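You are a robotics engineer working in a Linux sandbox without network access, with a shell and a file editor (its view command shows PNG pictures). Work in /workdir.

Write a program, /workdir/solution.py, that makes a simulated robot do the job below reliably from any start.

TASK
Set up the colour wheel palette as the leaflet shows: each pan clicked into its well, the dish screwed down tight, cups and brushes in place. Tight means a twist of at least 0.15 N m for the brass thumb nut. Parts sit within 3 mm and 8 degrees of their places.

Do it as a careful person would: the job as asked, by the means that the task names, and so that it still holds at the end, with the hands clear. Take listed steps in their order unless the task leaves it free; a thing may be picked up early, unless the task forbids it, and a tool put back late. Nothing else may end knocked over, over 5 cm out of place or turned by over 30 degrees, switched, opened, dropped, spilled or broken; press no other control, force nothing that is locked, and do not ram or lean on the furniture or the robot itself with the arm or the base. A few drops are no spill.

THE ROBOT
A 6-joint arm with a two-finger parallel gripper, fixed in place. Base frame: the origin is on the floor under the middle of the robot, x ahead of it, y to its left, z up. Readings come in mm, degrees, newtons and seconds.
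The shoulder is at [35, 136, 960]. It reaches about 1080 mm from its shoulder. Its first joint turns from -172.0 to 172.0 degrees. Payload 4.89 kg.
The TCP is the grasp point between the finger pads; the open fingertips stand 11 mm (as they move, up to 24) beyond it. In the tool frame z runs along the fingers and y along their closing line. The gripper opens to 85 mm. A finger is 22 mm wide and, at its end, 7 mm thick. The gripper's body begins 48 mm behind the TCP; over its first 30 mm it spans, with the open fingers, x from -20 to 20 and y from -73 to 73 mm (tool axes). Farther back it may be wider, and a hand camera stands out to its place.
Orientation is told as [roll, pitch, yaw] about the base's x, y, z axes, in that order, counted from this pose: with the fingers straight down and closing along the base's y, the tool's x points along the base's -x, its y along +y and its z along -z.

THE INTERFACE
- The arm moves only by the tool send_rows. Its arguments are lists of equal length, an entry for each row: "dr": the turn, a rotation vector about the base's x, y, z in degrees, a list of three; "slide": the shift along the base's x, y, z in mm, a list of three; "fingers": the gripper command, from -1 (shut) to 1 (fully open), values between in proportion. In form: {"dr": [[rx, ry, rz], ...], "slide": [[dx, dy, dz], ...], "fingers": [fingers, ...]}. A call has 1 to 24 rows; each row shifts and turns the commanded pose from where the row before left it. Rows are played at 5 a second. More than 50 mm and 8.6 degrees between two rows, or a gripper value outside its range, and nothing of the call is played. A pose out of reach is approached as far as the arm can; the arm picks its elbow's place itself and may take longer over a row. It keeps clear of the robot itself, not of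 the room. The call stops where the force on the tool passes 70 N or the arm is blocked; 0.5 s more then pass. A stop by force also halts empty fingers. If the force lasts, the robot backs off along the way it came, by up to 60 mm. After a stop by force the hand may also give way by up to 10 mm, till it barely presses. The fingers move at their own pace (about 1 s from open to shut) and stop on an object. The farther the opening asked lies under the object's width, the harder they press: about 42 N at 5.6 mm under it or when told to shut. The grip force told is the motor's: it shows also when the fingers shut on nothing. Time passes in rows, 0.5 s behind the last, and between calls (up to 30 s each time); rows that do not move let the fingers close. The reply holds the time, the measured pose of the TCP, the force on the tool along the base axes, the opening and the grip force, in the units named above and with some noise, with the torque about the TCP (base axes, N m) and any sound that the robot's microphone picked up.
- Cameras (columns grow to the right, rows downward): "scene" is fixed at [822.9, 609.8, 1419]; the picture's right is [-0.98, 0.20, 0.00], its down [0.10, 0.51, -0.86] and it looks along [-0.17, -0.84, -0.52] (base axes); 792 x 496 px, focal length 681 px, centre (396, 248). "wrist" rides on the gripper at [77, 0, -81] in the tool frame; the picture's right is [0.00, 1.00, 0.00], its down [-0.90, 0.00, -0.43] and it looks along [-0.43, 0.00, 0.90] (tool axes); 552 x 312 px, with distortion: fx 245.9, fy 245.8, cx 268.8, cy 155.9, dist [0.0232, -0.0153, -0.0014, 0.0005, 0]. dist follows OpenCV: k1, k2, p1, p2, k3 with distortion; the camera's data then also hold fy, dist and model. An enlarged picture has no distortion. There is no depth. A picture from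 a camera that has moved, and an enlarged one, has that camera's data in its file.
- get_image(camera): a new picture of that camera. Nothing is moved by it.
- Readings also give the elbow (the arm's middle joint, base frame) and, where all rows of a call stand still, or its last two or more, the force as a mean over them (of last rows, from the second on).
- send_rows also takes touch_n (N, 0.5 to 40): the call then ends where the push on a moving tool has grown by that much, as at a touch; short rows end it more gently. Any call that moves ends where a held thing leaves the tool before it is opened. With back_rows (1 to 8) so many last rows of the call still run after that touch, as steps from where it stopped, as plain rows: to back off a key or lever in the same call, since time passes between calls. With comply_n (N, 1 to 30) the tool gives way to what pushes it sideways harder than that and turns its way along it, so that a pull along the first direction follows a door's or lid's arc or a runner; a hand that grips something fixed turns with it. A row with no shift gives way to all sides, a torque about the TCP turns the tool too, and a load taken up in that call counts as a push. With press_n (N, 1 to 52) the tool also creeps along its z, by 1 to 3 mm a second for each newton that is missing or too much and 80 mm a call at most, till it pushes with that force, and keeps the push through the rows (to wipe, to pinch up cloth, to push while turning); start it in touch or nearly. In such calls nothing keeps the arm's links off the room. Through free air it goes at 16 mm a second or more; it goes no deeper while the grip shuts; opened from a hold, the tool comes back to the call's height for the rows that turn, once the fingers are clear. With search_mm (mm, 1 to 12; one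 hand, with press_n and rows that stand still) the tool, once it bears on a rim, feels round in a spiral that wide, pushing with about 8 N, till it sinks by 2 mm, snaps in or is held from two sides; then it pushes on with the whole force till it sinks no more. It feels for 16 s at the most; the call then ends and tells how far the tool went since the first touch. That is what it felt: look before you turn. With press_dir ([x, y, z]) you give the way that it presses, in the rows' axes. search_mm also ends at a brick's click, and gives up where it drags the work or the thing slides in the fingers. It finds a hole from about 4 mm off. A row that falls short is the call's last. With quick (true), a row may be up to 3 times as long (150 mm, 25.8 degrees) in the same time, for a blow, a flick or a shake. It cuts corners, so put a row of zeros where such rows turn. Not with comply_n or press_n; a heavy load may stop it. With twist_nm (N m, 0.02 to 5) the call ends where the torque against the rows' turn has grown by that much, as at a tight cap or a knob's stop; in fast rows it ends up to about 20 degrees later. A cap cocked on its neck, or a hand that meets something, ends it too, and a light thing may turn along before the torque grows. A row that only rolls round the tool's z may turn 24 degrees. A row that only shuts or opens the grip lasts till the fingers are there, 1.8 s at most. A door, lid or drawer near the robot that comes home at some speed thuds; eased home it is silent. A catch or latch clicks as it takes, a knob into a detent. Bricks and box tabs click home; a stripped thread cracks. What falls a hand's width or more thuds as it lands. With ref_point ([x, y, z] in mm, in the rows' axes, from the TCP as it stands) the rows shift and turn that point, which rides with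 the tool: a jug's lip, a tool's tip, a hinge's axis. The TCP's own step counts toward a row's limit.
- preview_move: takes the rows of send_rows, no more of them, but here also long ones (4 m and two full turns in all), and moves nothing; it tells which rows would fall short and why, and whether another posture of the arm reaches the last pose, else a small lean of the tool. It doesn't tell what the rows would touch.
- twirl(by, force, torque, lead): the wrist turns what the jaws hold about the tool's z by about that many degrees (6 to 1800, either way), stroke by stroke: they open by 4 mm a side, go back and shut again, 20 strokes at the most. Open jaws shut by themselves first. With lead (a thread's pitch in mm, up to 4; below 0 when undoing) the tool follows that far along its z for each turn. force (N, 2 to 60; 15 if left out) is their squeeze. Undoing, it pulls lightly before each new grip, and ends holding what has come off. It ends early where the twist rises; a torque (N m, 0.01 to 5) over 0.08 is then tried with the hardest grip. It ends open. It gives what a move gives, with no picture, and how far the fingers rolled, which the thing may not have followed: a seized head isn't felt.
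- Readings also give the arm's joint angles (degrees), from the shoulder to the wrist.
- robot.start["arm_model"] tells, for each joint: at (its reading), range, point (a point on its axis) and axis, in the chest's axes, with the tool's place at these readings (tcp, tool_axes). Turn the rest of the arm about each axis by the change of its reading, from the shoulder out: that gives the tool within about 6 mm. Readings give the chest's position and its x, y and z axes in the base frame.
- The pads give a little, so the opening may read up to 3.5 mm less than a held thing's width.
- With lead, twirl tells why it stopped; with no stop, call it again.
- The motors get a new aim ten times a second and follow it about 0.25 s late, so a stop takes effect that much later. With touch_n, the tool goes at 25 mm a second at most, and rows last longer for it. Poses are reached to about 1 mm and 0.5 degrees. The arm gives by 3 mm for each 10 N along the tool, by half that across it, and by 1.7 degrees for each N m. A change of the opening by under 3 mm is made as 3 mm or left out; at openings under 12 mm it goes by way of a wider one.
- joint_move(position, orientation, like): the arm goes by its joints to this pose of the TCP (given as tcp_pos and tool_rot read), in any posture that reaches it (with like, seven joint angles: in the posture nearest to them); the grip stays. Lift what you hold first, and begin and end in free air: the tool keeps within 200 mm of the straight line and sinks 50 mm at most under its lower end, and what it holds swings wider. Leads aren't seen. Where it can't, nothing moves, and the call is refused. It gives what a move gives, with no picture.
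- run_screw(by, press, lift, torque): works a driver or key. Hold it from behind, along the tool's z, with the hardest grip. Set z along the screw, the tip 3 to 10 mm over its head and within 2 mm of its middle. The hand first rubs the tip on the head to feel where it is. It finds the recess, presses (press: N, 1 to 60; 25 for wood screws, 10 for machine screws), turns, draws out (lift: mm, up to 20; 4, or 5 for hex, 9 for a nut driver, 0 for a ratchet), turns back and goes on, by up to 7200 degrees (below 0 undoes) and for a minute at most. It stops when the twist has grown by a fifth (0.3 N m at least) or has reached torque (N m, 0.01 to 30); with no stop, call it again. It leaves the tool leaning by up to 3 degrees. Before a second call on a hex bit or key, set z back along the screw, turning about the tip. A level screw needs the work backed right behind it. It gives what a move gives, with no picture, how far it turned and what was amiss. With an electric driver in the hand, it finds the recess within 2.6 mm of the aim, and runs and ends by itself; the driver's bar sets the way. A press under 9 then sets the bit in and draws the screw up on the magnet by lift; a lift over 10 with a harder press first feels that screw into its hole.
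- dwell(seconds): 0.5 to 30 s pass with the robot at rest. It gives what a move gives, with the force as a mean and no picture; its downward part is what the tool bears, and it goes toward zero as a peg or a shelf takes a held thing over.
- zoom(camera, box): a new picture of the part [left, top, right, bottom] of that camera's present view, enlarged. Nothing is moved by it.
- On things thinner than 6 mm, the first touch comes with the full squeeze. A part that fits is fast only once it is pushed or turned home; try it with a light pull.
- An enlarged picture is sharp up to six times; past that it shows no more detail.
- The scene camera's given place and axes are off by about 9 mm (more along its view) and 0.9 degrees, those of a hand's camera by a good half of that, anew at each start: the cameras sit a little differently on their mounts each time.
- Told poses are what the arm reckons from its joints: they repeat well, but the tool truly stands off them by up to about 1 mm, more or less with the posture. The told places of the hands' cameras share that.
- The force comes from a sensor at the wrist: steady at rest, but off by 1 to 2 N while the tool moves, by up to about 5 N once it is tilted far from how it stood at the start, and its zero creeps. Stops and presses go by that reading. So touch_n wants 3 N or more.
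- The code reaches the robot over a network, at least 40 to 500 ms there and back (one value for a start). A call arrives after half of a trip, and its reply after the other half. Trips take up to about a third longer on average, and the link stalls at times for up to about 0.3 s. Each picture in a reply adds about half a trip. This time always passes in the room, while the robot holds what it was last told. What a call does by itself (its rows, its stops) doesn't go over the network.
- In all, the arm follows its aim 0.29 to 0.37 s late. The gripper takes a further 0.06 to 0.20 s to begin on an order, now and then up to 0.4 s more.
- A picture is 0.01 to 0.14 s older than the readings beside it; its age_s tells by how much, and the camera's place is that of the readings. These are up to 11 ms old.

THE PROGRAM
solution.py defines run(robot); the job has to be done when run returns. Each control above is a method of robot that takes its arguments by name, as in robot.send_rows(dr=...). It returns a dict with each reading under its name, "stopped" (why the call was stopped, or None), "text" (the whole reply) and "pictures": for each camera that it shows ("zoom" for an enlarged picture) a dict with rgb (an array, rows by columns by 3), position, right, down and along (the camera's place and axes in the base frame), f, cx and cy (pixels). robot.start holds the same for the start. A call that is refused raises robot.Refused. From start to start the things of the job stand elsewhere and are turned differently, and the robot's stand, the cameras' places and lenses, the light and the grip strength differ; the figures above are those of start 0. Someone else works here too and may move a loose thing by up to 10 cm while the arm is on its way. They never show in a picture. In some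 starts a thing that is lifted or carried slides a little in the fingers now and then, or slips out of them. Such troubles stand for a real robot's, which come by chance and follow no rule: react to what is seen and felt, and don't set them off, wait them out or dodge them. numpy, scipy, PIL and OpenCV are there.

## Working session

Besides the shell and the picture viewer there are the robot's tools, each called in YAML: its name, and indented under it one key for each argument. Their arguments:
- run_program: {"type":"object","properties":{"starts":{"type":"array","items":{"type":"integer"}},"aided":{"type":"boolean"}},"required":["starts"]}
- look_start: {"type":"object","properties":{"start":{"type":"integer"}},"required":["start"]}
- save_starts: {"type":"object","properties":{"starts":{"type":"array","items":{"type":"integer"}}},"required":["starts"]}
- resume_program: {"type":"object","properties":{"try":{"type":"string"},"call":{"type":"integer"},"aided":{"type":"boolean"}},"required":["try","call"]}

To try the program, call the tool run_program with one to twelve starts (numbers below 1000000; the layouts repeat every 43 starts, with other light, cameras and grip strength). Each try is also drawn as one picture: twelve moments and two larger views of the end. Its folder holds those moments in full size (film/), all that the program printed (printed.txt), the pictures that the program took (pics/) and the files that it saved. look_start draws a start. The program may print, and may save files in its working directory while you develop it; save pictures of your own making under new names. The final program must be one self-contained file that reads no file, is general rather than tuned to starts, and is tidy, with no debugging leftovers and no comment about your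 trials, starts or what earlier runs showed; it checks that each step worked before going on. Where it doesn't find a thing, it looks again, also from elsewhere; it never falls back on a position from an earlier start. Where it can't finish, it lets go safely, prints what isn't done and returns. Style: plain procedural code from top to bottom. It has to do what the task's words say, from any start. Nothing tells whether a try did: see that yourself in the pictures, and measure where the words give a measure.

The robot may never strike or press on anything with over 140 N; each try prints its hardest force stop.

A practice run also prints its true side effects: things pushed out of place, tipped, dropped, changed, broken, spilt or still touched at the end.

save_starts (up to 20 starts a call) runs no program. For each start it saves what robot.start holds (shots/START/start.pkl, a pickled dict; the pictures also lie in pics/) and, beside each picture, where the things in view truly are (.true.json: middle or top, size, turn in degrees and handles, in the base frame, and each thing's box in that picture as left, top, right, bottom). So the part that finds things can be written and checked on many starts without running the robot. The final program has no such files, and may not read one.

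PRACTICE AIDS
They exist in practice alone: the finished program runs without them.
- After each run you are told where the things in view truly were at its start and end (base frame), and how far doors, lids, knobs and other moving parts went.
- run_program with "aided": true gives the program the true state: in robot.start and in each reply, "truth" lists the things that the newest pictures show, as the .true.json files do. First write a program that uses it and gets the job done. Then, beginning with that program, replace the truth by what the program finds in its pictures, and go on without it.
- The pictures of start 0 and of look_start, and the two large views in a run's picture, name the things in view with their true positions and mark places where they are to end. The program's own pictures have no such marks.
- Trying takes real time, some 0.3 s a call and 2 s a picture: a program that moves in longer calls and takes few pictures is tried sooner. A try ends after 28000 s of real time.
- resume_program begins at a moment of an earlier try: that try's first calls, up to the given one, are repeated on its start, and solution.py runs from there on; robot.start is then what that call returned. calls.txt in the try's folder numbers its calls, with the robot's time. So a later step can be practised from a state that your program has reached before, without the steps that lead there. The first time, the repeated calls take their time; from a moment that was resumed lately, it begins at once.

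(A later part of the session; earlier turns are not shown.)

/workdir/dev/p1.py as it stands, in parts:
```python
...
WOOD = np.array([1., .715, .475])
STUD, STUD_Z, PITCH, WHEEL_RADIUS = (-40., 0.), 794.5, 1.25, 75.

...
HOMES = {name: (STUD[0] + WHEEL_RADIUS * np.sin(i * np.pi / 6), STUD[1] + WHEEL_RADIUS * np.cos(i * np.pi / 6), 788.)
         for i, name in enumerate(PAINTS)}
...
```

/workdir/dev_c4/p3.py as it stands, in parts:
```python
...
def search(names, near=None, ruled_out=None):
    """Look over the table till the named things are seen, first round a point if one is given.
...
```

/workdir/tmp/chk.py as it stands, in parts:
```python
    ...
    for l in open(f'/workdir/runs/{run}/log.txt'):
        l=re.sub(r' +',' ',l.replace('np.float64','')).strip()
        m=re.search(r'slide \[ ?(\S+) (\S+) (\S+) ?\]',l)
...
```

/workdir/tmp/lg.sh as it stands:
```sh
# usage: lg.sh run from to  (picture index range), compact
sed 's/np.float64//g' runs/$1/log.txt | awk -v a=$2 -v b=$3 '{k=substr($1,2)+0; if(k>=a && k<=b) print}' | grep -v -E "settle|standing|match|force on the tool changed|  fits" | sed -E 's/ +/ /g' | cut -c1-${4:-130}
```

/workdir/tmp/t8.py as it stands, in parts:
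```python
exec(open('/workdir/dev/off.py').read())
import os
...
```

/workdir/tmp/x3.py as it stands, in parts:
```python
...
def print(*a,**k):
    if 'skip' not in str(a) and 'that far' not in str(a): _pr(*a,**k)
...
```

run_program:
  starts: [25,19,27,14,2,15,1,4]

```text
start 25: the program ran to its end; ended at 1060 s after 610 calls; force stops 0; side effects: none; picture: runs/021_start25/film.png
truly, at the start (base frame, mm): palette block middle [661.0, -463.0, 774.0], turned -135.0 degrees; mixing dish middle [509.0, -788.0, 759.0], turned -109.0 degrees; water cup middle [470.0, -548.0, 771.0], turned -135.0 degrees; water cup middle [527.0, -605.0, 771.0], turned -135.0 degrees; short red brush middle [400.0, -674.0, 767.0], turned -135.0 degrees; short blue brush middle [451.0, -618.0, 766.0], turned -135.0 degrees; short green brush middle [422.0, -643.0, 764.0], turned -135.0 degrees; round yellow pan middle [503.0, -355.0, 748.0], turned 50.0 degrees; round orange pan middle [708.0, -41.0, 748.0], turned 35.0 degrees; round red pan middle [954.0, -251.0, 757.0], turned 9.0 degrees; round pink pan middle [1041.0, -320.0, 754.0], turned -92.0 degrees; round purple pan middle [891.0, -454.0, 757.0], turned -46.0 degrees; round blue pan middle [732.0, -195.0, 754.0], turned 159.0 degrees; round teal pan middle [783.0, -315.0, 757.0], turned -135.0 degrees; round green pan middle [916.0, -204.0, 757.0], turned -26.0 degrees; round beige pan middle [851.0, -313.0, 757.0], turned -121.0 degrees
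truly, at the end (base frame, mm): palette block middle [660.0, -464.0, 774.0], turned -135.0 degrees; mixing dish middle [689.0, -436.0, 787.0], turned -108.0 degrees; water cup middle [543.0, -487.0, 793.0], turned -165.0 degrees; water cup middle [587.0, -532.0, 793.0], turned -135.0 degrees; short red brush middle [661.0, -561.0, 854.0], turned -155.0 degrees; short blue brush middle [643.0, -579.0, 851.0], turned -54.0 degrees; short green brush middle [623.0, -598.0, 849.0], turned -116.0 degrees; round yellow pan middle [742.0, -489.0, 780.0], turned 59.0 degrees; round orange pan middle [708.0, -509.0, 780.0], turned 85.0 degrees; round red pan middle [669.0, -509.0, 780.0], turned 110.0 degrees; round pink pan middle [634.0, -489.0, 780.0], turned 126.0 degrees; round purple pan middle [615.0, -455.0, 780.0], turned -56.0 degrees; round blue pan middle [615.0, -416.0, 780.0], turned 127.0 degrees; round teal pan middle [634.0, -382.0, 780.0], turned -166.0 degrees; round green pan middle [668.0, -362.0, 780.0], turned -56.0 degrees; round beige pan middle [707.0, -362.0, 780.0], turned -151.0 degrees
real 1209 pics 252
SUMMARY done 19

start 19: the program ran to its end; ended at 1066 s after 624 calls; force stops 0; side effects: none; picture: runs/021_start19/film.png
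truly, at the start (base frame, mm): palette block middle [732.0, -393.0, 774.0], turned -135.0 degrees; mixing dish middle [593.0, -763.0, 758.0], turned -104.0 degrees; water cup middle [541.0, -477.0, 771.0], turned -135.0 degrees; water cup middle [721.0, -611.0, 771.0], turned -55.0 degrees; short red brush middle [470.0, -604.0, 767.0], turned -135.0 degrees; short blue brush middle [522.0, -548.0, 766.0], turned -135.0 degrees; short green brush middle [493.0, -573.0, 764.0], turned -135.0 degrees; round yellow pan middle [558.0, -317.0, 748.0], turned 103.0 degrees; round orange pan middle [884.0, -177.0, 757.0], turned 169.0 degrees; round red pan middle [993.0, -118.0, 754.0], turned 144.0 degrees; round pink pan middle [1068.0, -291.0, 755.0], turned -125.0 degrees; round purple pan middle [938.0, -382.0, 757.0], turned 15.0 degrees; round blue pan middle [940.0, -153.0, 757.0], turned -79.0 degrees; round teal pan middle [854.0, -245.0, 757.0], turned -135.0 degrees; round green pan middle [944.0, -238.0, 757.0], turned 138.0 degrees; round beige pan middle [626.0, -184.0, 748.0], turned 75.0 degrees
truly, at the end (base frame, mm): palette block middle [728.0, -395.0, 774.0], turned -135.0 degrees; mixing dish middle [756.0, -368.0, 787.0], turned -94.0 degrees; water cup middle [655.0, -464.0, 793.0], turned -135.0 degrees; water cup middle [611.0, -420.0, 793.0], turned -101.0 degrees; short red brush middle [729.0, -493.0, 854.0], turned -154.0 degrees; short blue brush middle [711.0, -512.0, 851.0], turned -48.0 degrees; short green brush middle [693.0, -530.0, 848.0], turned -57.0 degrees; round yellow pan middle [810.0, -421.0, 780.0], turned 104.0 degrees; round orange pan middle [776.0, -440.0, 780.0], turned 110.0 degrees; round red pan middle [736.0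, -441.0, 780.0], turned -175.0 degrees; round pink pan middle [702.0, -421.0, 780.0], turned 152.0 degrees; round purple pan middle [683.0, -387.0, 780.0], turned -59.0 degrees; round blue pan middle [683.0, -348.0, 780.0], turned -85.0 degrees; round teal pan middle [702.0, -313.0, 780.0], turned -158.0 degrees; round green pan middle [736.0, -294.0, 780.0], turned 115.0 degrees; round beige pan middle [776.0, -294.0, 780.0], turned 45.0 degrees
real 1220 pics 264
SUMMARY done 19 135 green pan: lost

start 27: the program ran to its end; ended at 1073 s after 625 calls; force stops 0; side effects: none; picture: runs/021_start27/film.png
truly, at the start (base frame, mm): palette block middle [803.0, -322.0, 774.0], turned -135.0 degrees; mixing dish middle [717.0, -637.0, 759.0], turned 79.0 degrees; water cup middle [612.0, -407.0, 771.0], turned -135.0 degrees; water cup middle [668.0, -463.0, 771.0], turned -135.0 degrees; short red brush middle [541.0, -533.0, 767.0], turned -135.0 degrees; short blue brush middle [593.0, -477.0, 766.0], turned -135.0 degrees; short green brush middle [564.0, -502.0, 764.0], turned -135.0 degrees; round yellow pan middle [959.0, -54.0, 757.0], turned 24.0 degrees; round orange pan middle [742.0, -142.0, 748.0], turned 49.0 degrees; round red pan middle [1042.0, -25.0, 754.0], turned 109.0 degrees; round pink pan middle [1094.0, -81.0, 755.0], turned 20.0 degrees; round purple pan middle [1013.0, -262.0, 757.0], turned -135.0 degrees; round blue pan middle [868.0, -125.0, 757.0], turned 73.0 degrees; round teal pan middle [1004.0, -335.0, 757.0], turned -97.0 degrees; round green pan middle [900.0, 31.0, 748.0], turned -142.0 degrees; round beige pan middle [977.0, -129.0, 757.0], turned -149.0 degrees
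truly, at the end (base frame, mm): palette block middle [800.0, -323.0, 774.0], turned -134.0 degrees; mixing dish middle [827.0, -294.0, 787.0], turned 74.0 degrees; water cup middle [683.0, -348.0, 793.0], turned -95.0 degrees; water cup middle [727.0, -391.0, 793.0], turned -135.0 degrees; short red brush middle [802.0, -420.0, 854.0], turned -147.0 degrees; short blue brush middle [784.0, -439.0, 851.0], turned -48.0 degrees; short green brush middle [766.0, -458.0, 848.0], turned -57.0 degrees; round yellow pan middle [882.0, -348.0, 780.0], turned 30.0 degrees; round orange pan middle [848.0, -368.0, 780.0], turned 19.0 degrees; round red pan middle [809.0, -368.0, 780.0], turned 117.0 degrees; round pink pan middle [774.0, -349.0, 780.0], turned 114.0 degrees; round purple pan middle [754.0, -315.0, 780.0], turned 176.0 degrees; round blue pan middle [754.0, -275.0, 780.0], turned 43.0 degrees; round teal pan middle [773.0, -241.0, 780.0], turned -142.0 degrees; round green pan middle [807.0, -221.0, 780.0], turned -171.0 degrees; round beige pan middle [847.0, -221.0, 780.0], turned -175.0 degrees
real 1213 pics 250
SUMMARY done 19 153 grey pan: lost x2

start 14: the program ran to its end; ended at 973 s after 608 calls; force stops 0; side effects: none; picture: runs/021_start14/film.png
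truly, at the start (base frame, mm): palette block middle [661.0, -393.0, 774.0], turned -135.0 degrees; mixing dish middle [542.0, -733.0, 759.0], turned -8.0 degrees; water cup middle [430.0, -381.0, 762.0], turned -35.0 degrees; water cup middle [537.0, -537.0, 771.0], turned -78.0 degrees; short red brush middle [400.0, -604.0, 767.0], turned -135.0 degrees; short blue brush middle [451.0, -548.0, 766.0], turned -135.0 degrees; short green brush middle [422.0, -572.0, 764.0], turned -135.0 degrees; round yellow pan middle [750.0, -106.0, 754.0], turned -50.0 degrees; round orange pan middle [688.0, -18.0, 748.0], turned 70.0 degrees; round red pan middle [916.0, -223.0, 757.0], turned -20.0 degrees; round pink pan middle [1034.0, -245.0, 757.0], turned 5.0 degrees; round purple pan middle [857.0, -413.0, 757.0], turned 176.0 degrees; round blue pan middle [840.0, -95.0, 757.0], turned -136.0 degrees; round teal pan middle [878.0, -340.0, 757.0], turned -103.0 degrees; round green pan middle [865.0, -248.0, 757.0], turned -86.0 degrees; round beige pan middle [902.0, -141.0, 757.0], turned -55.0 degrees
truly, at the end (base frame, mm): palette block middle [652.0, -388.0, 774.0], turned -134.0 degrees; mixing dish middle [679.0, -360.0, 787.0], turned -19.0 degrees; water cup middle [535.0, -415.0, 793.0], turned -75.0 degrees; water cup middle [579.0, -457.0, 793.0], turned -77.0 degrees; short red brush middle [656.0, -486.0, 854.0], turned -145.0 degrees; short blue brush middle [637.0, -504.0, 851.0], turned -52.0 degrees; short green brush middle [621.0, -522.0, 849.0], turned -56.0 degrees; round yellow pan middle [735.0, -412.0, 780.0], turned -49.0 degrees; round orange pan middle [701.0, -432.0, 780.0], turned 122.0 degrees; round red pan middle [662.0, -433.0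, 780.0], turned -18.0 degrees; round pink pan middle [627.0, -414.0, 780.0], turned 5.0 degrees; round purple pan middle [607.0, -380.0, 780.0], turned -152.0 degrees; round blue pan middle [606.0, -341.0, 780.0], turned -135.0 degrees; round teal pan middle [625.0, -306.0, 780.0], turned -122.0 degrees; round green pan middle [659.0, -286.0, 780.0], turned -115.0 degrees; round beige pan middle [698.0, -285.0, 780.0], turned -84.0 degrees
real 1194 pics 257
SUMMARY done 19

start 2: the program ran to its end; ended at 978 s after 568 calls; force stops 0; side effects: none; picture: runs/021_start2/film.png
truly, at the start (base frame, mm): palette block middle [696.0, -357.0, 774.0], turned -135.0 degrees; mixing dish middle [546.0, -705.0, 759.0], turned 7.0 degrees; water cup middle [476.0, -362.0, 767.0], turned -25.0 degrees; water cup middle [562.0, -499.0, 771.0], turned -135.0 degrees; short red brush middle [435.0, -568.0, 767.0], turned -135.0 degrees; short blue brush middle [487.0, -512.0, 766.0], turned -135.0 degrees; short green brush middle [458.0, -537.0, 764.0], turned -135.0 degrees; round yellow pan middle [751.0, -149.0, 757.0], turned -12.0 degrees; round orange pan middle [705.0, -54.0, 748.0], turned -48.0 degrees; round red pan middle [1003.0, -291.0, 754.0], turned -117.0 degrees; round pink pan middle [958.0, -166.0, 757.0], turned -16.0 degrees; round purple pan middle [892.0, -359.0, 757.0], turned -109.0 degrees; round blue pan middle [788.0, -106.0, 757.0], turned 14.0 degrees; round teal pan middle [819.0, -209.0, 757.0], turned -135.0 degrees; round green pan middle [850.0, -60.0, 757.0], turned 150.0 degrees; round beige pan middle [566.0, -193.0, 748.0], turned 3.0 degrees
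truly, at the end (base frame, mm): palette block middle [697.0, -355.0, 774.0], turned -135.0 degrees; mixing dish middle [724.0, -327.0, 787.0], turned 17.0 degrees; water cup middle [579.0, -379.0, 793.0], turned -25.0 degrees; water cup middle [624.0, -423.0, 793.0], turned -135.0 degrees; short red brush middle [699.0, -453.0, 854.0], turned -155.0 degrees; short blue brush middle [680.0, -471.0, 851.0], turned -64.0 degrees; short green brush middle [662.0, -489.0, 848.0], turned -45.0 degrees; round yellow pan middle [779.0, -380.0, 780.0], turned -11.0 degrees; round orange pan middle [745.0, -400.0, 780.0], turned 3.0 degrees; round red pan middle [706.0, -400.0, 780.0], turned -41.0 degrees; round pink pan middle [671.0, -380.0, 780.0], turned -51.0 degrees; round purple pan middle [652.0, -346.0, 780.0], turned -143.0 degrees; round blue pan middle [651.0, -307.0, 780.0], turned -16.0 degrees; round teal pan middle [671.0, -273.0, 780.0], turned -165.0 degrees; round green pan middle [705.0, -253.0, 780.0], turned 121.0 degrees; round beige pan middle [744.0, -253.0, 780.0], turned -26.0 degrees
real 1178 pics 229
SUMMARY done 19

start 15: the program ran to its end; ended at 982 s after 546 calls; force stops 0; side effects: none; picture: runs/021_start15/film.png
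truly, at the start (base frame, mm): palette block middle [645.0, 190.0, 774.0], turned -90.0 degrees; mixing dish middle [779.0, -128.0, 759.0], turned -31.0 degrees; water cup middle [570.0, -5.0, 771.0], turned -90.0 degrees; water cup middle [636.0, -27.0, 771.0], turned -179.0 degrees; short red brush middle [610.0, -144.0, 767.0], turned -90.0 degrees; short blue brush middle [607.0, -68.0, 766.0], turned -90.0 degrees; short green brush middle [604.0, -106.0, 764.0], turned -90.0 degrees; round yellow pan middle [391.0, 238.0, 748.0], turned 119.0 degrees; round orange pan middle [522.0, 514.0, 757.0], turned -1.0 degrees; round red pan middle [750.0, 567.0, 755.0], turned 102.0 degrees; round pink pan middle [638.0, 566.0, 755.0], turned 79.0 degrees; round purple pan middle [781.0, 310.0, 757.0], turned -72.0 degrees; round blue pan middle [657.0, 420.0, 757.0], turned 95.0 degrees; round teal pan middle [706.0, 379.0, 757.0], turned 100.0 degrees; round green pan middle [504.0, 388.0, 753.0], turned 7.0 degrees; round beige pan middle [413.0, 395.0, 748.0], turned -168.0 degrees
truly, at the end (base frame, mm): palette block middle [645.0, 190.0, 774.0], turned -90.0 degrees; mixing dish middle [645.0, 230.0, 787.0], turned -31.0 degrees; water cup middle [579.0, 90.0, 793.0], turned -60.0 degrees; water cup middle [641.0, 90.0, 793.0], turned -179.0 degrees; short red brush middle [715.0, 122.0, 854.0], turned -102.0 degrees; short blue brush middle [715.0, 96.0, 851.0], turned -9.0 degrees; short green brush middle [715.0, 70.0, 848.0], turned 1.0 degrees; round yellow pan middle [721.0, 230.0, 780.0], turned 119.0 degrees; round orange pan middle [711.0, 192.0, 780.0], turned 49.0 degrees; round red pan middle [683.0, 165.0, 780.0], turned 79.0 degrees;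 round pink pan middle [645.0, 154.0, 780.0], turned 21.0 degrees; round purple pan middle [607.0, 164.0, 780.0], turned -121.0 degrees; round blue pan middle [579.0, 192.0, 780.0], turned 85.0 degrees; round teal pan middle [569.0, 230.0, 780.0], turned 69.0 degrees; round green pan middle [579.0, 268.0, 780.0], turned -19.0 degrees; round beige pan middle [606.0, 296.0, 780.0], turned -166.0 degrees
real 1112 pics 226
SUMMARY done 19 123 beige pan: lost

start 1: the program ran to its end; ended at 1110 s after 710 calls; force stops 0; side effects: none; picture: runs/021_start1/film.png
truly, at the start (base frame, mm): palette block middle [661.0, -392.0, 774.0], turned -135.0 degrees; mixing dish middle [472.0, -740.0, 757.0], turned -63.0 degrees; water cup middle [470.0, -477.0, 771.0], turned -135.0 degrees; water cup middle [570.0, -602.0, 771.0], turned 57.0 degrees; short red brush middle [400.0, -604.0, 767.0], turned -135.0 degrees; short blue brush middle [451.0, -548.0, 766.0], turned -135.0 degrees; short green brush middle [422.0, -572.0, 764.0], turned -135.0 degrees; round yellow pan middle [802.0, -150.0, 757.0], turned 22.0 degrees; round orange pan middle [900.0, -121.0, 757.0], turned -98.0 degrees; round red pan middle [950.0, -268.0, 757.0], turned 30.0 degrees; round pink pan middle [1021.0, -220.0, 755.0], turned 129.0 degrees; round purple pan middle [880.0, -398.0, 757.0], turned 52.0 degrees; round blue pan middle [871.0, -245.0, 757.0], turned -135.0 degrees; round teal pan middle [771.0, -477.0, 757.0], turned -154.0 degrees; round green pan middle [940.0, -176.0, 757.0], turned -156.0 degrees; round beige pan middle [619.0, -99.0, 748.0], turned 62.0 degrees
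truly, at the end (base frame, mm): palette block middle [657.0, -396.0, 774.0], turned -135.0 degrees; mixing dish middle [685.0, -367.0, 787.0], turned -71.0 degrees; water cup middle [583.0, -464.0, 793.0], turned -130.0 degrees; water cup middle [540.0, -420.0, 793.0], turned 27.0 degrees; short red brush middle [658.0, -494.0, 854.0], turned -157.0 degrees; short blue brush middle [640.0, -512.0, 851.0], turned -83.0 degrees; short green brush middle [622.0, -530.0, 848.0], turned -46.0 degrees; round yellow pan middle [739.0, -421.0, 780.0], turned 22.0 degrees; round orange pan middle [705.0, -441.0, 780.0], turned -117.0 degrees; round red pan middle [666.0, -441.0, 780.0], turned 25.0 degrees; round pink pan middle [631.0, -422.0, 780.0], turned 118.0 degrees; round purple pan middle [611.0, -388.0, 780.0], turned 47.0 degrees; round blue pan middle [611.0, -348.0, 780.0], turned -135.0 degrees; round teal pan middle [631.0, -314.0, 780.0], turned -173.0 degrees; round green pan middle [665.0, -294.0, 780.0], turned 174.0 degrees; round beige pan middle [704.0, -294.0, 780.0], turned 33.0 degrees
real 1325 pics 289
SUMMARY done 19

start 4: the program ran to its end; ended at 978 s after 635 calls; force stops 0; side effects: none; picture: runs/021_start4/film.png
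truly, at the start (base frame, mm): palette block middle [696.0, -357.0, 774.0], turned -135.0 degrees; mixing dish middle [543.0, -699.0, 759.0], turned 171.0 degrees; water cup middle [505.0, -442.0, 771.0], turned -135.0 degrees; water cup middle [604.0, -542.0, 771.0], turned -102.0 degrees; short red brush middle [435.0, -568.0, 767.0], turned -135.0 degrees; short blue brush middle [487.0, -512.0, 766.0], turned -135.0 degrees; short green brush middle [458.0, -537.0, 764.0], turned -135.0 degrees; round yellow pan middle [544.0, -302.0, 748.0], turned -94.0 degrees; round orange pan middle [546.0, -149.0, 748.0], turned -77.0 degrees; round red pan middle [995.0, -295.0, 754.0], turned -158.0 degrees; round pink pan middle [970.0, -229.0, 757.0], turned -14.0 degrees; round purple pan middle [796.0, -448.0, 757.0], turned -53.0 degrees; round blue pan middle [804.0, -115.0, 757.0], turned 153.0 degrees; round teal pan middle [910.0, -352.0, 757.0], turned 166.0 degrees; round green pan middle [986.0, -137.0, 757.0], turned 31.0 degrees; round beige pan middle [767.0, -145.0, 757.0], turned 46.0 degrees
truly, at the end (base frame, mm): palette block middle [695.0, -356.0, 774.0], turned -135.0 degrees; mixing dish middle [723.0, -329.0, 787.0], turned 161.0 degrees; water cup middle [578.0, -382.0, 793.0], turned -135.0 degrees; water cup middle [622.0, -425.0, 793.0], turned -102.0 degrees; short red brush middle [697.0, -453.0, 854.0], turned -147.0 degrees; short blue brush middle [678.0, -472.0, 851.0], turned -34.0 degrees; short green brush middle [660.0, -490.0, 848.0], turned -30.0 degrees; round yellow pan middle [777.0, -381.0, 780.0], turned -94.0 degrees; round orange pan middle [743.0, -401.0, 780.0], turned -26.0 degrees; round red pan middle [704.0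, -401.0, 780.0], turned -99.0 degrees; round pink pan middle [670.0, -382.0, 780.0], turned 2.0 degrees; round purple pan middle [650.0, -348.0, 780.0], turned -92.0 degrees; round blue pan middle [649.0, -308.0, 780.0], turned 138.0 degrees; round teal pan middle [669.0, -274.0, 780.0], turned 151.0 degrees; round green pan middle [703.0, -254.0, 780.0], turned 95.0 degrees; round beige pan middle [742.0, -254.0, 780.0], turned 47.0 degrees
real 1173 pics 264
SUMMARY done 19 98 blue pan: it has moved
```

```bash
cd /workdir && ls runs/021_start14 | head -20; cat tmp/chk.py | head -30; for r in 14 1 19; do echo == $r; grep -E "block|DONE|press|lower" runs/021_start$r/log.txt | sed -E 's/np.float64//g; s/ +/ /g' | awk '/block/{print $1,$2,$3,$4,$5,$6,$7,$8} /search_mm/{print "   ",$0}' | cut -c1-120; done
```

```text
calls.txt
film
film.png
log.pkl
log.txt
pics
printed.txt
solution.py
# usage: python3 tmp/chk.py run...  (events of a run's log)
import sys,re
for run in sys.argv[1:]:
    print('==',run)
    for l in open(f'/workdir/runs/{run}/log.txt'):
        l=re.sub(r' +',' ',l.replace('np.float64','')).strip()
        m=re.search(r'slide \[ ?(\S+) (\S+) (\S+) ?\]',l)
        if any(k in l for k in ('TROUBLE','not there','aside','straight','held thing','thud','travel room','untwirl')) or m and max(abs(float(v)) for v in m.groups())>2.5 or re.search(r'inspect .*brush.* 8\d\d',l): print(l[:120])
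== 14
[31 32] block [ 659.94 -391.33 0. -134.95
    [66 93] press {'press_n': 24.0, 'search_mm': 3.0} [-38.6 72.4 788.8] True [-0.8, -1.6, 1.4]
[74 100] block [ 656.91 -389.76 0. -134.9
    [84 151] press {'press_n': 24.0, 'search_mm': 3.0} [ 25.6 37.3 788. ] True [0.5, -1.1, 0.9]
    [95 213] press {'press_n': 24.0, 'search_mm': 3.0} [ 35.3 -0.7 788.6] True [-0.7, 0.0, 2.6]
    [108 268] press {'press_n': 24.0, 'search_mm': 3.0} [ -3.1 -65.9 788.2] True [0.2, -0.3, 2.0]
    [114 293] press {'press_n': 24.0, 'search_mm': 3.0} [-40.8 -75.4 788.1] True [-0.4, -0.1, 1.1]
    [120 316] press {'press_n': 24.0, 'search_mm': 3.0} [-78.2 -64.9 787.6] True [0.1, 0.5, 2.4]
    [126 340] press {'press_n': 24.0, 'search_mm': 3.0} [-105.7 -36.8 788.5] True [0.4, -0.1, 2.7]
    [139 400] press {'press_n': 24.0, 'search_mm': 3.0} [-103.3 35.8 788.2] True [1.6, -0.6, 1.3]
[147 413] block [ 653.9 -389.19 0. -134.39
    [151 438] press {'press_n': 24.0, 'search_mm': 3.0} [-78. 61.1 787.6] True [1.5, -2.1, -1.2]
[159 447] block [ 651.2 -387.02 0. -133.91
[165 449] block [ 650.97 -387.03 0. -133.92
[226 886] block [ 651.08 -386.94 0. -133.97
[244 947] block [ 651.12 -386.75 0. -133.92
== 1
[31 30] block [ 661.25 -392.88 0. -135.25
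    [82 163] press {'press_n': 24.0, 'search_mm': 3.0} [ 26.5 37.4 788.4] True [-0.5, 0.6, 4.4]
    [93 219] press {'press_n': 24.0, 'search_mm': 3.0} [ 36.9 0.2 787.8] True [1.0, 0.5, 1.2]
    [104 273] press {'press_n': 24.0, 'search_mm': 3.0} [ 26. -37.8 788. ] True [0.9, -0.4, 1.5]
    [110 297] press {'press_n': 24.0, 'search_mm': 3.0} [ -2.2 -66. 787.8] True [0.1, -0.1, 2.5]
    [116 324] press {'press_n': 24.0, 'search_mm': 3.0} [-39.9 -75.7 788. ] True [0.3, 0.2, 2.5]
    [122 348] press {'press_n': 24.0, 'search_mm': 3.0} [-77.5 -65.7 787.9] True [0.3, -0.1, 1.7]
    [128 378] press {'press_n': 24.0, 'search_mm': 3.0} [-103.7 -38.4 789.2] False [0.2, -0.1, 1.4]
[136 391] block [ 658.79 -394.89 0. -134.94
    [146 434] press {'press_n': 24.0, 'search_mm': 3.0} [-105.3 37.9 788. ] True [0.9, -0.5, 3.1]
    [153 465] press {'press_n': 24.0, 'search_mm': 3.0} [-74.2 66.7 788.8] True [1.6, 0.5, 0.1]
[161 474] block [ 657.01 -396.88 0. -135.02
[167 476] block [ 656.97 -396.93 0. -135.04
[217 827] block [ 656.4 -396.97 0. -134.9
[232 890] block [ 656.76 -396.53 0. -134.89
[247 952] block [ 656.9 -396.51 0. -134.89
[263 1017] block [ 656.73 -396.57 0. -134.93
== 19
[31 35] block [ 731.47 -394.18 0. -134.97
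    [80 120] press {'press_n': 24.0, 'search_mm': 3.0} [-40.5 76.8 787.8] True [-4.6, 1.6, 3.3]
    [86 146] press {'press_n': 24.0, 'search_mm': 3.0} [ -2.4 65.6 787.7] True [1.1, -0.7, 3.0]
    [97 204] press {'press_n': 24.0, 'search_mm': 3.0} [ 25. 37.5 787.8] True [-0.3, 1.1, 3.5]
    [108 272] press {'press_n': 24.0, 'search_mm': 3.0} [ 35.3 -0.4 787.5] True [-0.4, 0.9, 4.1]
    [124 360] press {'press_n': 24.0, 'search_mm': 3.0} [ -2. -65.5 788.5] True [0.2, -0.4, 1.7]
    [130 389] press {'press_n': 24.0, 'search_mm': 3.0} [-38.9 -75.4 789. ] True [2.8, 0.0, -0.6]
    [170 555] press {'press_n': 24.0, 'search_mm': 3.0} [-73.5 65.3 788.3] True [1.0, 0.3, -1.0]
[178 566] block [ 727.57 -397.28 0. -134.9
[184 570] block [ 727.75 -397.29 0. -134.89
[239 979] block [ 727.8 -397.16 0. -134.91
```

```bash
cd /workdir && cat > tmp/t9.py <<'E'
exec(open('/workdir/dev/off.py').read())
import re,sys
for run in sys.argv[1:]:
    T=open(f'/workdir/runs/{run}/log.txt').read().replace('np.float64','').split('\n'); out=[]; 
    for i,l in enumerate(T):
        m=re.search(r'lower (\w+ pan) \[(.*?)\] (\w+)',l)
        if not m: continue
        z=float(m.group(2).split()[2]); name=m.group(1); s=''; vis=None
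        for l2 in T[i+1:i+14]:
            if 'search_mm' in l2: s+='S'
            if "40.0" in l2 and 'press' in l2: s+='P'
            m2=re.search(r'inspect '+name+r' \[(.*?)\]',l2)
            if m2: vis=np.array([float(v) for v in m2.group(1).split()])-HOMES[name]; break
        out.append(f"{z:.0f}{s}({vis[0]:.1f},{vis[1]:.1f})" if vis is not None else f'{z:.0f}{s}')
    print(run[4:],' '.join(out))
E
python3 tmp/t9.py $(cd runs; ls -d 021* 016* 015*); grep -A12 "lower yellow" runs/021_start14/log.txt | sed -E 's/np.float64//g; s/ +/ /g' | cut -c1-150 | head -14
```

```text
start14 5S(0.6,0.9) 1(1.1,0.7) 4S(0.8,0.2) 5S(-0.4,-0.9) 3(0.0,-0.4) 4S(1.0,-1.9) 5S(-0.2,-0.9) 4S(-0.5,-0.6) 4S(2.2,-2.1) 0(0.1,0.0) 4S(-1.4,0.9) 4S(-0.4,0.9)
start15 4S(-2.3,1.6) 0(0.6,0.3) 4S(0.4,-0.1) 1(0.6,-0.5) 5S(0.1,-0.6) 4S(0.0,-0.5) 4S(-0.5,-0.8) 2(-0.8,-0.2) 3S(-1.6,-0.5) 4S(-0.9,0.2) 4S(-0.6,0.7) 0(0.0,0.7)
start2 1(0.1,0.9) 3SP(2.3,0.1) 2(0.0,-0.0) 1(0.5,-0.0) 4S(0.1,-0.3) 4S(-0.4,-0.2) 1(-0.5,-0.3) 4S(-0.7,-0.3) 1(-0.7,-0.1) 3(-0.4,0.5) 1(-0.1,0.7) 4S(-0.2,0.2)
start23 4S(-1.5,0.8) 1(-0.4,0.3) 4S(1.8,-0.4) 5S(0.6,-0.3) 4S(0.6,-0.1) 4S(0.3,-0.6) 1(-0.0,-0.3) 2(-0.5,-0.1) 1(-0.7,0.1) 1(-0.4,0.0) 1(-0.4,0.6) 4S(-0.2,0.2)
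start12 2(-0.1,0.7) 1(0.4,0.5) 4S(0.3,-0.4) 3S(1.4,-0.4) 4S(2.0,-0.5) 4S(0.0,-0.5) 4S(0.9,-0.4) 3S(0.1,-0.2) 4S(-0.6,0.4) 0(-0.6,0.9) 4S(-0.2,0.3) 4S(0.0,0.6)
start14 5S(0.3,0.4) 3(0.8,0.6) 3S(0.6,0.1) 2(-0.2,-0.6) 4S(-0.2,-0.5) 4S(-0.4,-0.4) 4S(-0.3,-0.7) 1(-0.3,-0.2) 4S(-0.5,0.1) 2(-0.1,-0.1) 1(-0.1,0.1) 1(-0.2,0.4)
start19 4S(-0.3,1.0) 1(0.5,0.2) 4S(0.4,-0.3) 4S(0.0,-1.3) 1(-0.4,-0.8) 4S(0.8,-0.8) 2(-0.2,-0.2) 4S(-0.3,0.4) 4S(0.0,-0.2) 4S(0.9,-0.8) 4S(0.5,-0.4)
start23 1(0.2,0.8) 4S(0.4,0.8) 4S(0.7,-0.3) 8S(0.0,-0.6) 3S(0.9,-0.7) 4S(0.2,-0.7) 3S(-0.0,-0.4) 0(-0.3,-0.3) 1(-0.5,0.5) 1(-0.3,0.0) 0(-0.3,0.6) 4S(0.0,0.5)
start25 4S(-0.4,0.8) 4S(0.3,1.7) 4S(0.7,1.8) 2(0.7,-0.5) 4S(-0.2,-0.8) 3(-0.6,-0.5) 3(-0.7,0.2) 1(-0.6,0.5) 4S(-0.3,0.2) 1(-0.4,0.5)
start27 1(0.3,1.1) 3S(1.4,-0.4) 4S(0.6,-0.7) 4S(0.9,-0.1) 4S(0.2,-0.7) 4S(-0.2,-0.7) 5S(-0.7,-0.3) 4S(-0.9,-0.2) 4S(0.3,-1.0) 1(0.2,0.0) 2(0.1,0.5) 3S(-1.3,0.8)
start1 1(-0.2,0.6) 2(0.3,0.6) 5S(0.9,0.2) 3S(1.4,-0.2) 4S(0.9,-0.6) 4S(0.4,-0.7) 4S(-0.1,-0.9) 4S(-0.5,-0.6) 4SP(1.5,-1.4) 1(-0.6,-0.2) 4S(-0.5,0.1) 4S(2.8,1.5)
start14 5S(1.9,-2.7) 1(1.0,0.5) 4S(0.8,-0.1) 5S(0.4,-0.7) 0(-0.4,-1.2) 4S(-0.4,-0.6) 4S(-0.9,-0.6) 4S(-0.9,-0.3) 5S(-0.6,-0.1) 0(-0.4,0.4) 4S(1.1,-1.8) 4S(0.0,-3.9)
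start15 1(-0.3,0.7) 3S(0.0,0.4) 4S(0.4,-0.0) 4S(0.6,-0.3) 5S(0.3,-0.8) 4S(0.0,-0.6) 4S(-0.3,-0.8) 1(-0.9,-0.4) 3S(-0.7,-1.2) 3(-0.7,0.0) 1(-0.2,0.8) 0(0.1,0.7)
start19 3S(-0.7,1.5) 4S(0.3,0.4) 4S(0.5,-0.1) 3S(0.3,-0.7) 3(0.1,-0.7) 4S(0.3,-0.7) 5S(1.1,-0.5) 1(-0.0,-0.3) 1(-0.4,0.2) 3(-0.4,0.4) 2(-0.2,0.6) 4S(3.5,-0.2)
start2 4S(-0.5,0.7) 3S(1.2,-0.4) 4S(0.9,-0.5) 5S(0.4,-1.3) 4S(0.2,-1.3) 4S(-0.3,-1.1) 5S(-0.7,-0.6) 4S(-0.7,-0.2) 4S(-0.7,0.2) 1(-0.5,1.0) 4S(-0.8,0.9) 3S(-1.8,0.7)
start25 4S(-0.4,0.9) 3(0.2,0.7) 4S(0.5,-0.4) 1(0.2,-0.5) 5S(0.3,-0.8) 4S(-0.1,-0.7) 5S(-0.3,-0.7) 3(-0.7,-0.1) 3S(0.5,-1.1) 1(-0.3,-0.1) 4S(-0.3,0.4) 1(-0.1,0.7)
start27 2(0.1,1.1) 4S(0.5,0.0) 3S(0.5,-0.2) 4S(0.5,-0.8) 5S(1.8,-0.9) 1(0.1,-0.8) 4S(0.9,-0.2) 4S(1.2,-0.9) 3S(0.3,-0.3) 2(-0.3,0.4) 3S(-1.5,-0.0) 4S(-0.4,0.5)
start4 4S(0.0,0.8) 1(0.4,0.5) 4S(0.7,-0.1) 4S(0.3,-1.0) 4S(1.6,-0.8) 5S(1.1,-1.1) 4S(0.2,-0.9) 4S(-0.7,-0.4) 1(-1.0,-0.2) 4S(-1.2,2.0) 4S(-0.1,-0.1) 2(0.2,0.2)
[66 86] lower yellow pan [-0.1 -0.3 5. ] False [-0.4, -0.2, 0.7]
[66 93] ['heard: snap']
[66 93] STOP stopped in row 3: it sank and bears again, or is held from two sides; [738.6, -415.7, 802.2]
[66 93] press {'press_n': 24.0, 'search_mm': 3.0} [-38.6 72.4 788.8] True [-0.8, -1.6, 1.4]
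[68 98] standing 1.0 1.0 dz -0.5 tilt 1
[68 98] inspect yellow pan [-38.1 72.3 788. ] tilt 0 sup 1.0
[69 100] match 0.6921252293427912 [ 657.4354581 -391.33068785 0. ] -134.9545650377077
[74 100] block [ 656.91 -389.76 0. -134.9 0.34 0.37 -13.32 -0.3 0.41 0.43] inl 138 139
[74 100] DONE yellow pan 0.6
[76 104] standing 1.0 1.0 dz -0.4 tilt 0
[76 104] inspect orange pan [-284.7 -242.2 757. ] tilt 0 sup 1.0
[76 104] pick orange pan lean 0 tilt 0 at [-285. -242. 772.] open 44.0 depth -15
[77 106] still [ 0.1 -0.1 0.1] 0.94
```

```bash
cd /workdir && sed -i 's/(-40., 0.), 794.5, 1.25, 75\./(-40., 0.), 794.5, 1.25, 76./' dev/p1.py && grep -n "WHEEL_RADIUS =" dev/p1.py; ls runs/021_start14/film runs/021_start14/pics | head -24 | tr '\n' ' '; python3 tmp/chk.py 021_start{25,19,27,14,2,15,1,4} | grep -v "travel room" | cut -c1-110
```

```text
25:STUD, STUD_Z, PITCH, WHEEL_RADIUS = (-40., 0.), 794.5, 1.25, 76.
runs/021_start14/film: 00_0s.png 01_41s.png 02_71s.png 03_111s.png 04_161s.png 05_202s.png 06_280s.png 07_346s.png 08_492s.png 09_762s.png 10_847s.png 11_973s.png  runs/021_start14/pics: 000_scene.json 000_scene.png 000_wrist.json 000_wrist.png 004_zoom.json 004_zoom.png 005_zoom.json 005_zoom.png 006_zoom.json == 021_start25
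[93 187] aside red pan [-322. -104. 780.] tilt 10
[104 262] aside pink pan [-332. -104. 778.] tilt 50
[116 324] aside purple pan [-280. -63. 780.] tilt 10
[184 622] aside nut [-218. -81. 789.] tilt 10
[212 916] inspect red brush [ 68. 70.6 874. ] tilt 1 sup 0.53
[220 955] inspect blue brush [ 93.5 69.7 874.6] tilt 0 sup 0.56
[229 1002] inspect green brush [123.3 70.5 875. ] tilt 3 sup 0.63
[236 1022] straight [-0.2 0. -2. ] [0.6, -2.3, 1.7]
[239 1030] inspect green brush [120.4 68.5 874.9] tilt 0 sup 0.41
[246 1044] inspect red brush [ 66.2 70.3 874. ] tilt 2 sup 0.56
[249 1049] inspect blue brush [ 92.7 69.9 874.5] tilt 1 sup 0.6
[252 1055] inspect green brush [120. 68.7 875. ] tilt 0 sup 0.4
== 021_start19
[93 173] aside red pan [-292. -166. 770.] tilt 30
[104 241] aside pink pan [-312. -164. 771.] tilt 50
[114 296] aside purple pan [ 26. -184. 770.] tilt 20
[135 408] STOP stopped in row 6: the held thing left the tool; the commanded pose is [886.8, -180.5, 843.4]
[135 408] TROUBLE green pan it is not in the fingers
[137 413] not there green pan
[196 626] aside nut [ -2. -181. 780.] tilt 10
[225 932] inspect red brush [ 67.7 69.7 874.7] tilt 0 sup 0.58
[233 975] inspect blue brush [ 91.9 65.7 874.7] tilt 3 sup 0.53
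[240 994] straight [ 0.2 -0.1 -2.2] [-3.3, 0.0, -1.3]
[243 1002] inspect blue brush [ 94.2 69.4 874.8] tilt 0 sup 0.66
[251 1039] inspect green brush [119.9 70. 875.5] tilt 0 sup 0.53
[258 1052] inspect red brush [ 67.4 70. 874.4] tilt 0 sup 0.65
[261 1058] inspect blue brush [ 93.8 70.1 875.1] tilt 0 sup 0.7
[264 1063] inspect green brush [119.6 70.6 875.5] tilt 0 sup 0.68
== 021_start27
[78 142] aside red pan [-290. -287. 768.] tilt 40
[89 206] aside pink pan [-297. -289. 771.] tilt 50
[99 261] aside purple pan [ -56. -185. 771.] tilt 20
[122 360] aside teal pan [ -65. -187. 769.] tilt 30
[138 444] aside beige pan [-240. -98. 780.] tilt 10
[153 508] TROUBLE grey pan it is not in the fingers
[155 512] not there grey pan
[163 537] STOP stopped in row 14: the held thing left the tool; the commanded pose is [798.9, -67.9, 836.2]
[163 537] TROUBLE grey pan it is not in the fingers
[193 664] aside nut [ 99. -181. 779.] tilt 10
[221 972] inspect red brush [ 68.2 69.5 875.1] tilt 0 sup 0.64
[229 1011] inspect blue brush [ 93.7 70.9 875.6] tilt 0 sup 0.61
[237 1047] inspect green brush [120.4 70.6 876. ] tilt 0 sup 0.59
[244 1059] inspect red brush [ 68. 69. 875.3] tilt 0 sup 0.69
[247 1065] inspect blue brush [ 94.5 70.2 875.5] tilt 0 sup 0.71
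[250 1070] inspect green brush [120.5 70.5 876. ] tilt 0 sup 0.71
== 021_start14
[91 186] aside pink pan [-219. -42. 779.] tilt 20
[177 506] aside nut [259. 127. 783.] tilt 10
[182 532] aside nut [251. 130. 786.] tilt 30
[210 834] inspect red brush [ 68.3 71.3 873.8] tilt 1 sup 0.59
[220 881] inspect blue brush [ 96.9 72.4 874.7] tilt 3 sup 0.56
[227 898] straight [ 0. 0.2 -2.2] [-1.7, -2.9, -0.9]
[230 905] inspect blue brush [ 93.9 70.7 874.7] tilt 1 sup 0.57
[238 944] inspect green brush [117.4 71. 875.2] tilt 2 sup 0.52
[251 960] inspect red brush [ 68.6 70.9 874. ] tilt 0 sup 0.63
[254 964] inspect blue brush [ 94.9 69.5 874.5] tilt 0 sup 0.68
[257 969] inspect green brush [118.1 70.8 875.2] tilt 1 sup 0.68
== 021_start2
[78 161] aside red pan [-180. -193. 768.] tilt 45
[88 211] aside pink pan [-257. 39. 781.] tilt 10
[98 261] aside purple pan [-139. -182. 771.] tilt 10
[190 842] inspect red brush [ 68.1 71.2 874.5] tilt 1 sup 0.6
[198 882] inspect blue brush [ 96.5 72.6 875. ] tilt 3 sup 0.43
[205 903] straight [-0.5 0.1 -2. ] [-2.2, -0.7, -1.3]
[208 911] inspect blue brush [ 94.4 70.5 875.1] tilt 1 sup 0.53
[216 949] inspect green brush [120.1 70.4 875.5] tilt 0 sup 0.69
[223 962] inspect red brush [ 68.3 70.7 874.5] tilt 0 sup 0.61
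[226 968] inspect blue brush [ 94. 70. 875.] tilt 0 sup 0.68
[229 974] inspect green brush [119.7 69.6 875.3] tilt 0 sup 0.65
== 021_start15
[79 164] aside red pan [-268. -101. 776.] tilt 40
[90 223] aside pink pan [-254. -81. 780.] tilt 20
[123 392] STOP stopped in row 9: the held thing left the tool; the commanded pose is [579.9, 309.1, 837.6]
[123 392] TROUBLE beige pan it is not in the fingers
[197 858] inspect red brush [ 67.9 70.2 874.4] tilt 0 sup 0.67
[205 900] inspect blue brush [ 93.9 70.2 874.8] tilt 1 sup 0.46
[213 947] inspect green brush [119.4 70. 875.2] tilt 0 sup 0.69
[220 966] inspect red brush [ 67.9 70.2 874.5] tilt 0 sup 0.62
[223 972] inspect blue brush [ 94.1 70.6 875. ] tilt 0 sup 0.68
[226 978] inspect green brush [119.7 70.6 875.2] tilt 0 sup 0.73
== 021_start1
[78 134] aside red pan [-257. -81. 780.] tilt 10
[89 188] aside pink pan [-272. -89. 777.] tilt 40
[100 242] aside purple pan [-262. -83. 780.] tilt 10
[202 778] inspect red brush [ 67.7 70.9 874.8] tilt 1 sup 0.52
[211 823] inspect blue brush [ 93.8 70.3 875.7] tilt 1 sup 0.49
[218 839] aside blue brush [252. -44. 778.] tilt 40
[226 886] inspect blue brush [ 93.9 70. 875.5] tilt 2 sup 0.49
[233 902] aside blue brush [253. -44. 778.] tilt 40
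[241 948] inspect blue brush [ 94.3 70.2 875.4] tilt 2 sup 0.56
[248 964] aside blue brush [253. -44. 778.] tilt 40
[257 1014] inspect blue brush [ 90.1 72.3 875.9] tilt 2 sup 0.61
[264 1032] straight [-0.1 0.2 -0.9] [3.3, -2.6, 0.9]
[267 1039] inspect blue brush [ 93.9 70.4 875.5] tilt 0 sup 0.58
[276 1086] inspect green brush [120.1 70.2 876. ] tilt 1 sup 0.45
[283 1097] inspect red brush [ 68.1 70.4 874.9] tilt 1 sup 0.6
[286 1102] inspect blue brush [ 94.1 70.2 875. ] tilt 1 sup 0.65
[289 1107] inspect green brush [119.7 70.1 875.7] tilt 1 sup 0.61
== 021_start4
[73 130] aside red pan [-317. -173. 767.] tilt 45
[83 182] aside pink pan [-321. -164. 772.] tilt 10
[98 260] TROUBLE blue pan it has moved
[100 263] not there blue pan
[116 312] aside teal pan [-279. -159. 772.] tilt 10
[127 366] aside green pan [-303. -102. 780.] tilt 10
[210 814] inspect red brush [ 68.1 69.9 874.4] tilt 0 sup 0.59
[218 849] inspect blue brush [ 88.8 70.6 875.6] tilt 3 sup 0.57
[225 866] straight [ 0.3 0.1 -1.3] [0.5, -1.8, 1.9]
[228 873] inspect blue brush [ 94.6 69.5 875.4] tilt 1 sup 0.53
[237 914] inspect green brush [116.8 68.8 876.3] tilt 2 sup 0.56
[244 930] straight [-0. 0.2 -0.7] [0.5, -1.4, 2.4]
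[247 937] inspect green brush [114.9 68.3 875.6] tilt 3 sup 0.64
[248 947] straight [ 0.2 0.2 -1.3] [-0.2, -2.4, 2.4]
[251 954] inspect green brush [119.4 70. 875.7] tilt 0 sup 0.57
[258 966] inspect red brush [ 67.3 69.6 874.8] tilt 0 sup 0.65
[261 971] inspect blue brush [ 94.4 70. 875.2] tilt 0 sup 0.7
[264 975] inspect green brush [119.9 69.8 875.5] tilt 1 sup 0.69
```

```bash
cd /workdir && sh tmp/lg.sh 021_start27 150 170 130 | grep -v -E "toppled\? \[\]"; grep -h -A1 -E "twirl" runs/021_start{25,14}/log.txt | sed -E 's/np.float64//g; s/ +/ /g' | cut -c1-230 | tail -7; grep -h "inspect nut" runs/021*/log.txt | awk '$0~/ 8[01][0-9]/' | sed -E 's/ +/ /g'; sed -n '/def misfit/,/^def clear/p;/^def put_in_place/,/^def survey/p' dev/p4.py | head -5
```

```text
[150 499] inspect brown pan [-115.3 0.4 788. ] tilt 0 sup 1.0
[150 499] DONE brown pan 0.2
[152 502] inspect grey pan [-201.4 -15.5 766. ] tilt 0 sup 0.99
[152 502] pick grey pan lean 0 tilt 0 at [-201. -15. 781.] open 44.0 depth -15
[153 504] still [ 0.1 -0.8 -0.1] 0.32
[153 508] LOST grey pan 0.0
[153 508] TROUBLE grey pan it is not in the fingers
[153 508] LOST grey pan 0.0
[155 512] not there grey pan
[160 517] note grey pan [-184. 62. 766.] 0.97 None
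[162 524] inspect grey pan [-184. 62.2 766. ] tilt 0 sup 1.0
[162 524] pick grey pan lean -10 tilt 10 at [-181. 60. 780.] open 44.0 depth -14
[163 528] still [ 0.3 0.2 -0.1] 0.99
[163 537] STOP stopped in row 14: the held thing left the tool; the commanded pose is [798.9, -67.9, 836.2]
[163 537] LOST grey pan 0.0
[163 537] TROUBLE grey pan it is not in the fingers
[163 537] LOST grey pan 0.0
[165 542] inspect grey pan [-183.2 -179.3 757. ] tilt 0 sup 1.0
[165 542] pick grey pan lean 0 tilt 0 at [-183. -179. 772.] open 44.0 depth -15
[166 544] still [-0.3 -0.2 0.1] 0.99
[167 559] slide [0. 0. 0.3] 0.0 0.88
[167 562] lower grey pan [ 0.3 -0.6 3.1] False [1.2, -0.1, -0.3]
[167 572] ['heard: snap']
[167 572] STOP stopped in row 3: it sank and bears again, or is held from two sides; [900.7, -273.4, 801.9]
[167 572] press {'press_n': 24.0, 'search_mm': 3.0} [-106.6 37.7 787.7] True [-1.4, 0.8, 2.0]
[169 577] inspect grey pan [-106.5 37.5 788. ] tilt 0 sup 1.0
[169 577] DONE grey pan 0.8
[192 830] two [0.94, 0.94, 0.26, 0.24, 0.26, 0.25, 0.18, 0.27, 0.37]
--
[187 616] twirl 720.0 None [678.9, -359.5, 827.5] [-0.04, 0.01, 0.0]
[187 671] twirl 720.0 None [678.9, -359.2, 826.0] [-0.04, -0.01, 0.0]
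[187 724] twirl 720.0 None [679.6, -359.3, 823.8] [-0.05, -0.05, 0.02]
[187 747] twirl 8.0 the twist at the wrist rose to the torque asked for [679.4, -359.3, 822.7] [0.04, 0.0, -0.01]
[190 756] two [0.9, 0.9, 0.58, 0.44, 0.39, 0.35, 0.39, 0.38, 0.37]
[182 700] inspect nut [-39.9 -0.5 808.6] tilt 0 sup 0.94
[190 756] inspect nut [-39.8 0.3 807.4] tilt 1 sup 0.9
[177 769] inspect nut [-40.1 -0.1 808. ] tilt 0 sup 0.95
[204 844] inspect nut [-40.4 -0.3 809.1] tilt 0 sup 0.68
[169 755] inspect nut [-40. -0.2 808.1] tilt 0 sup 0.95
[192 830] inspect nut [-39.7 -0.3 808.1] tilt 0 sup 0.94
[201 887] inspect nut [-39.8 0.1 809.2] tilt 0 sup 0.66
[184 732] inspect nut [-41.1 -3.1 808.8] tilt 0 sup 0.94
def misfit(name):
    """How far a thing's foot is from its place; endless if the thing isn't seated upright."""
    thing, height = things[name], SHAPES[kind_of(name)].height
    off = thing.top - height * thing.axis - from_kit(HOMES[name]) + height * UP
    seated = abs(off[2]) < (6. if name in BRUSHES else 2.5) and angle_between(thing.axis, UP) < 7.5
```

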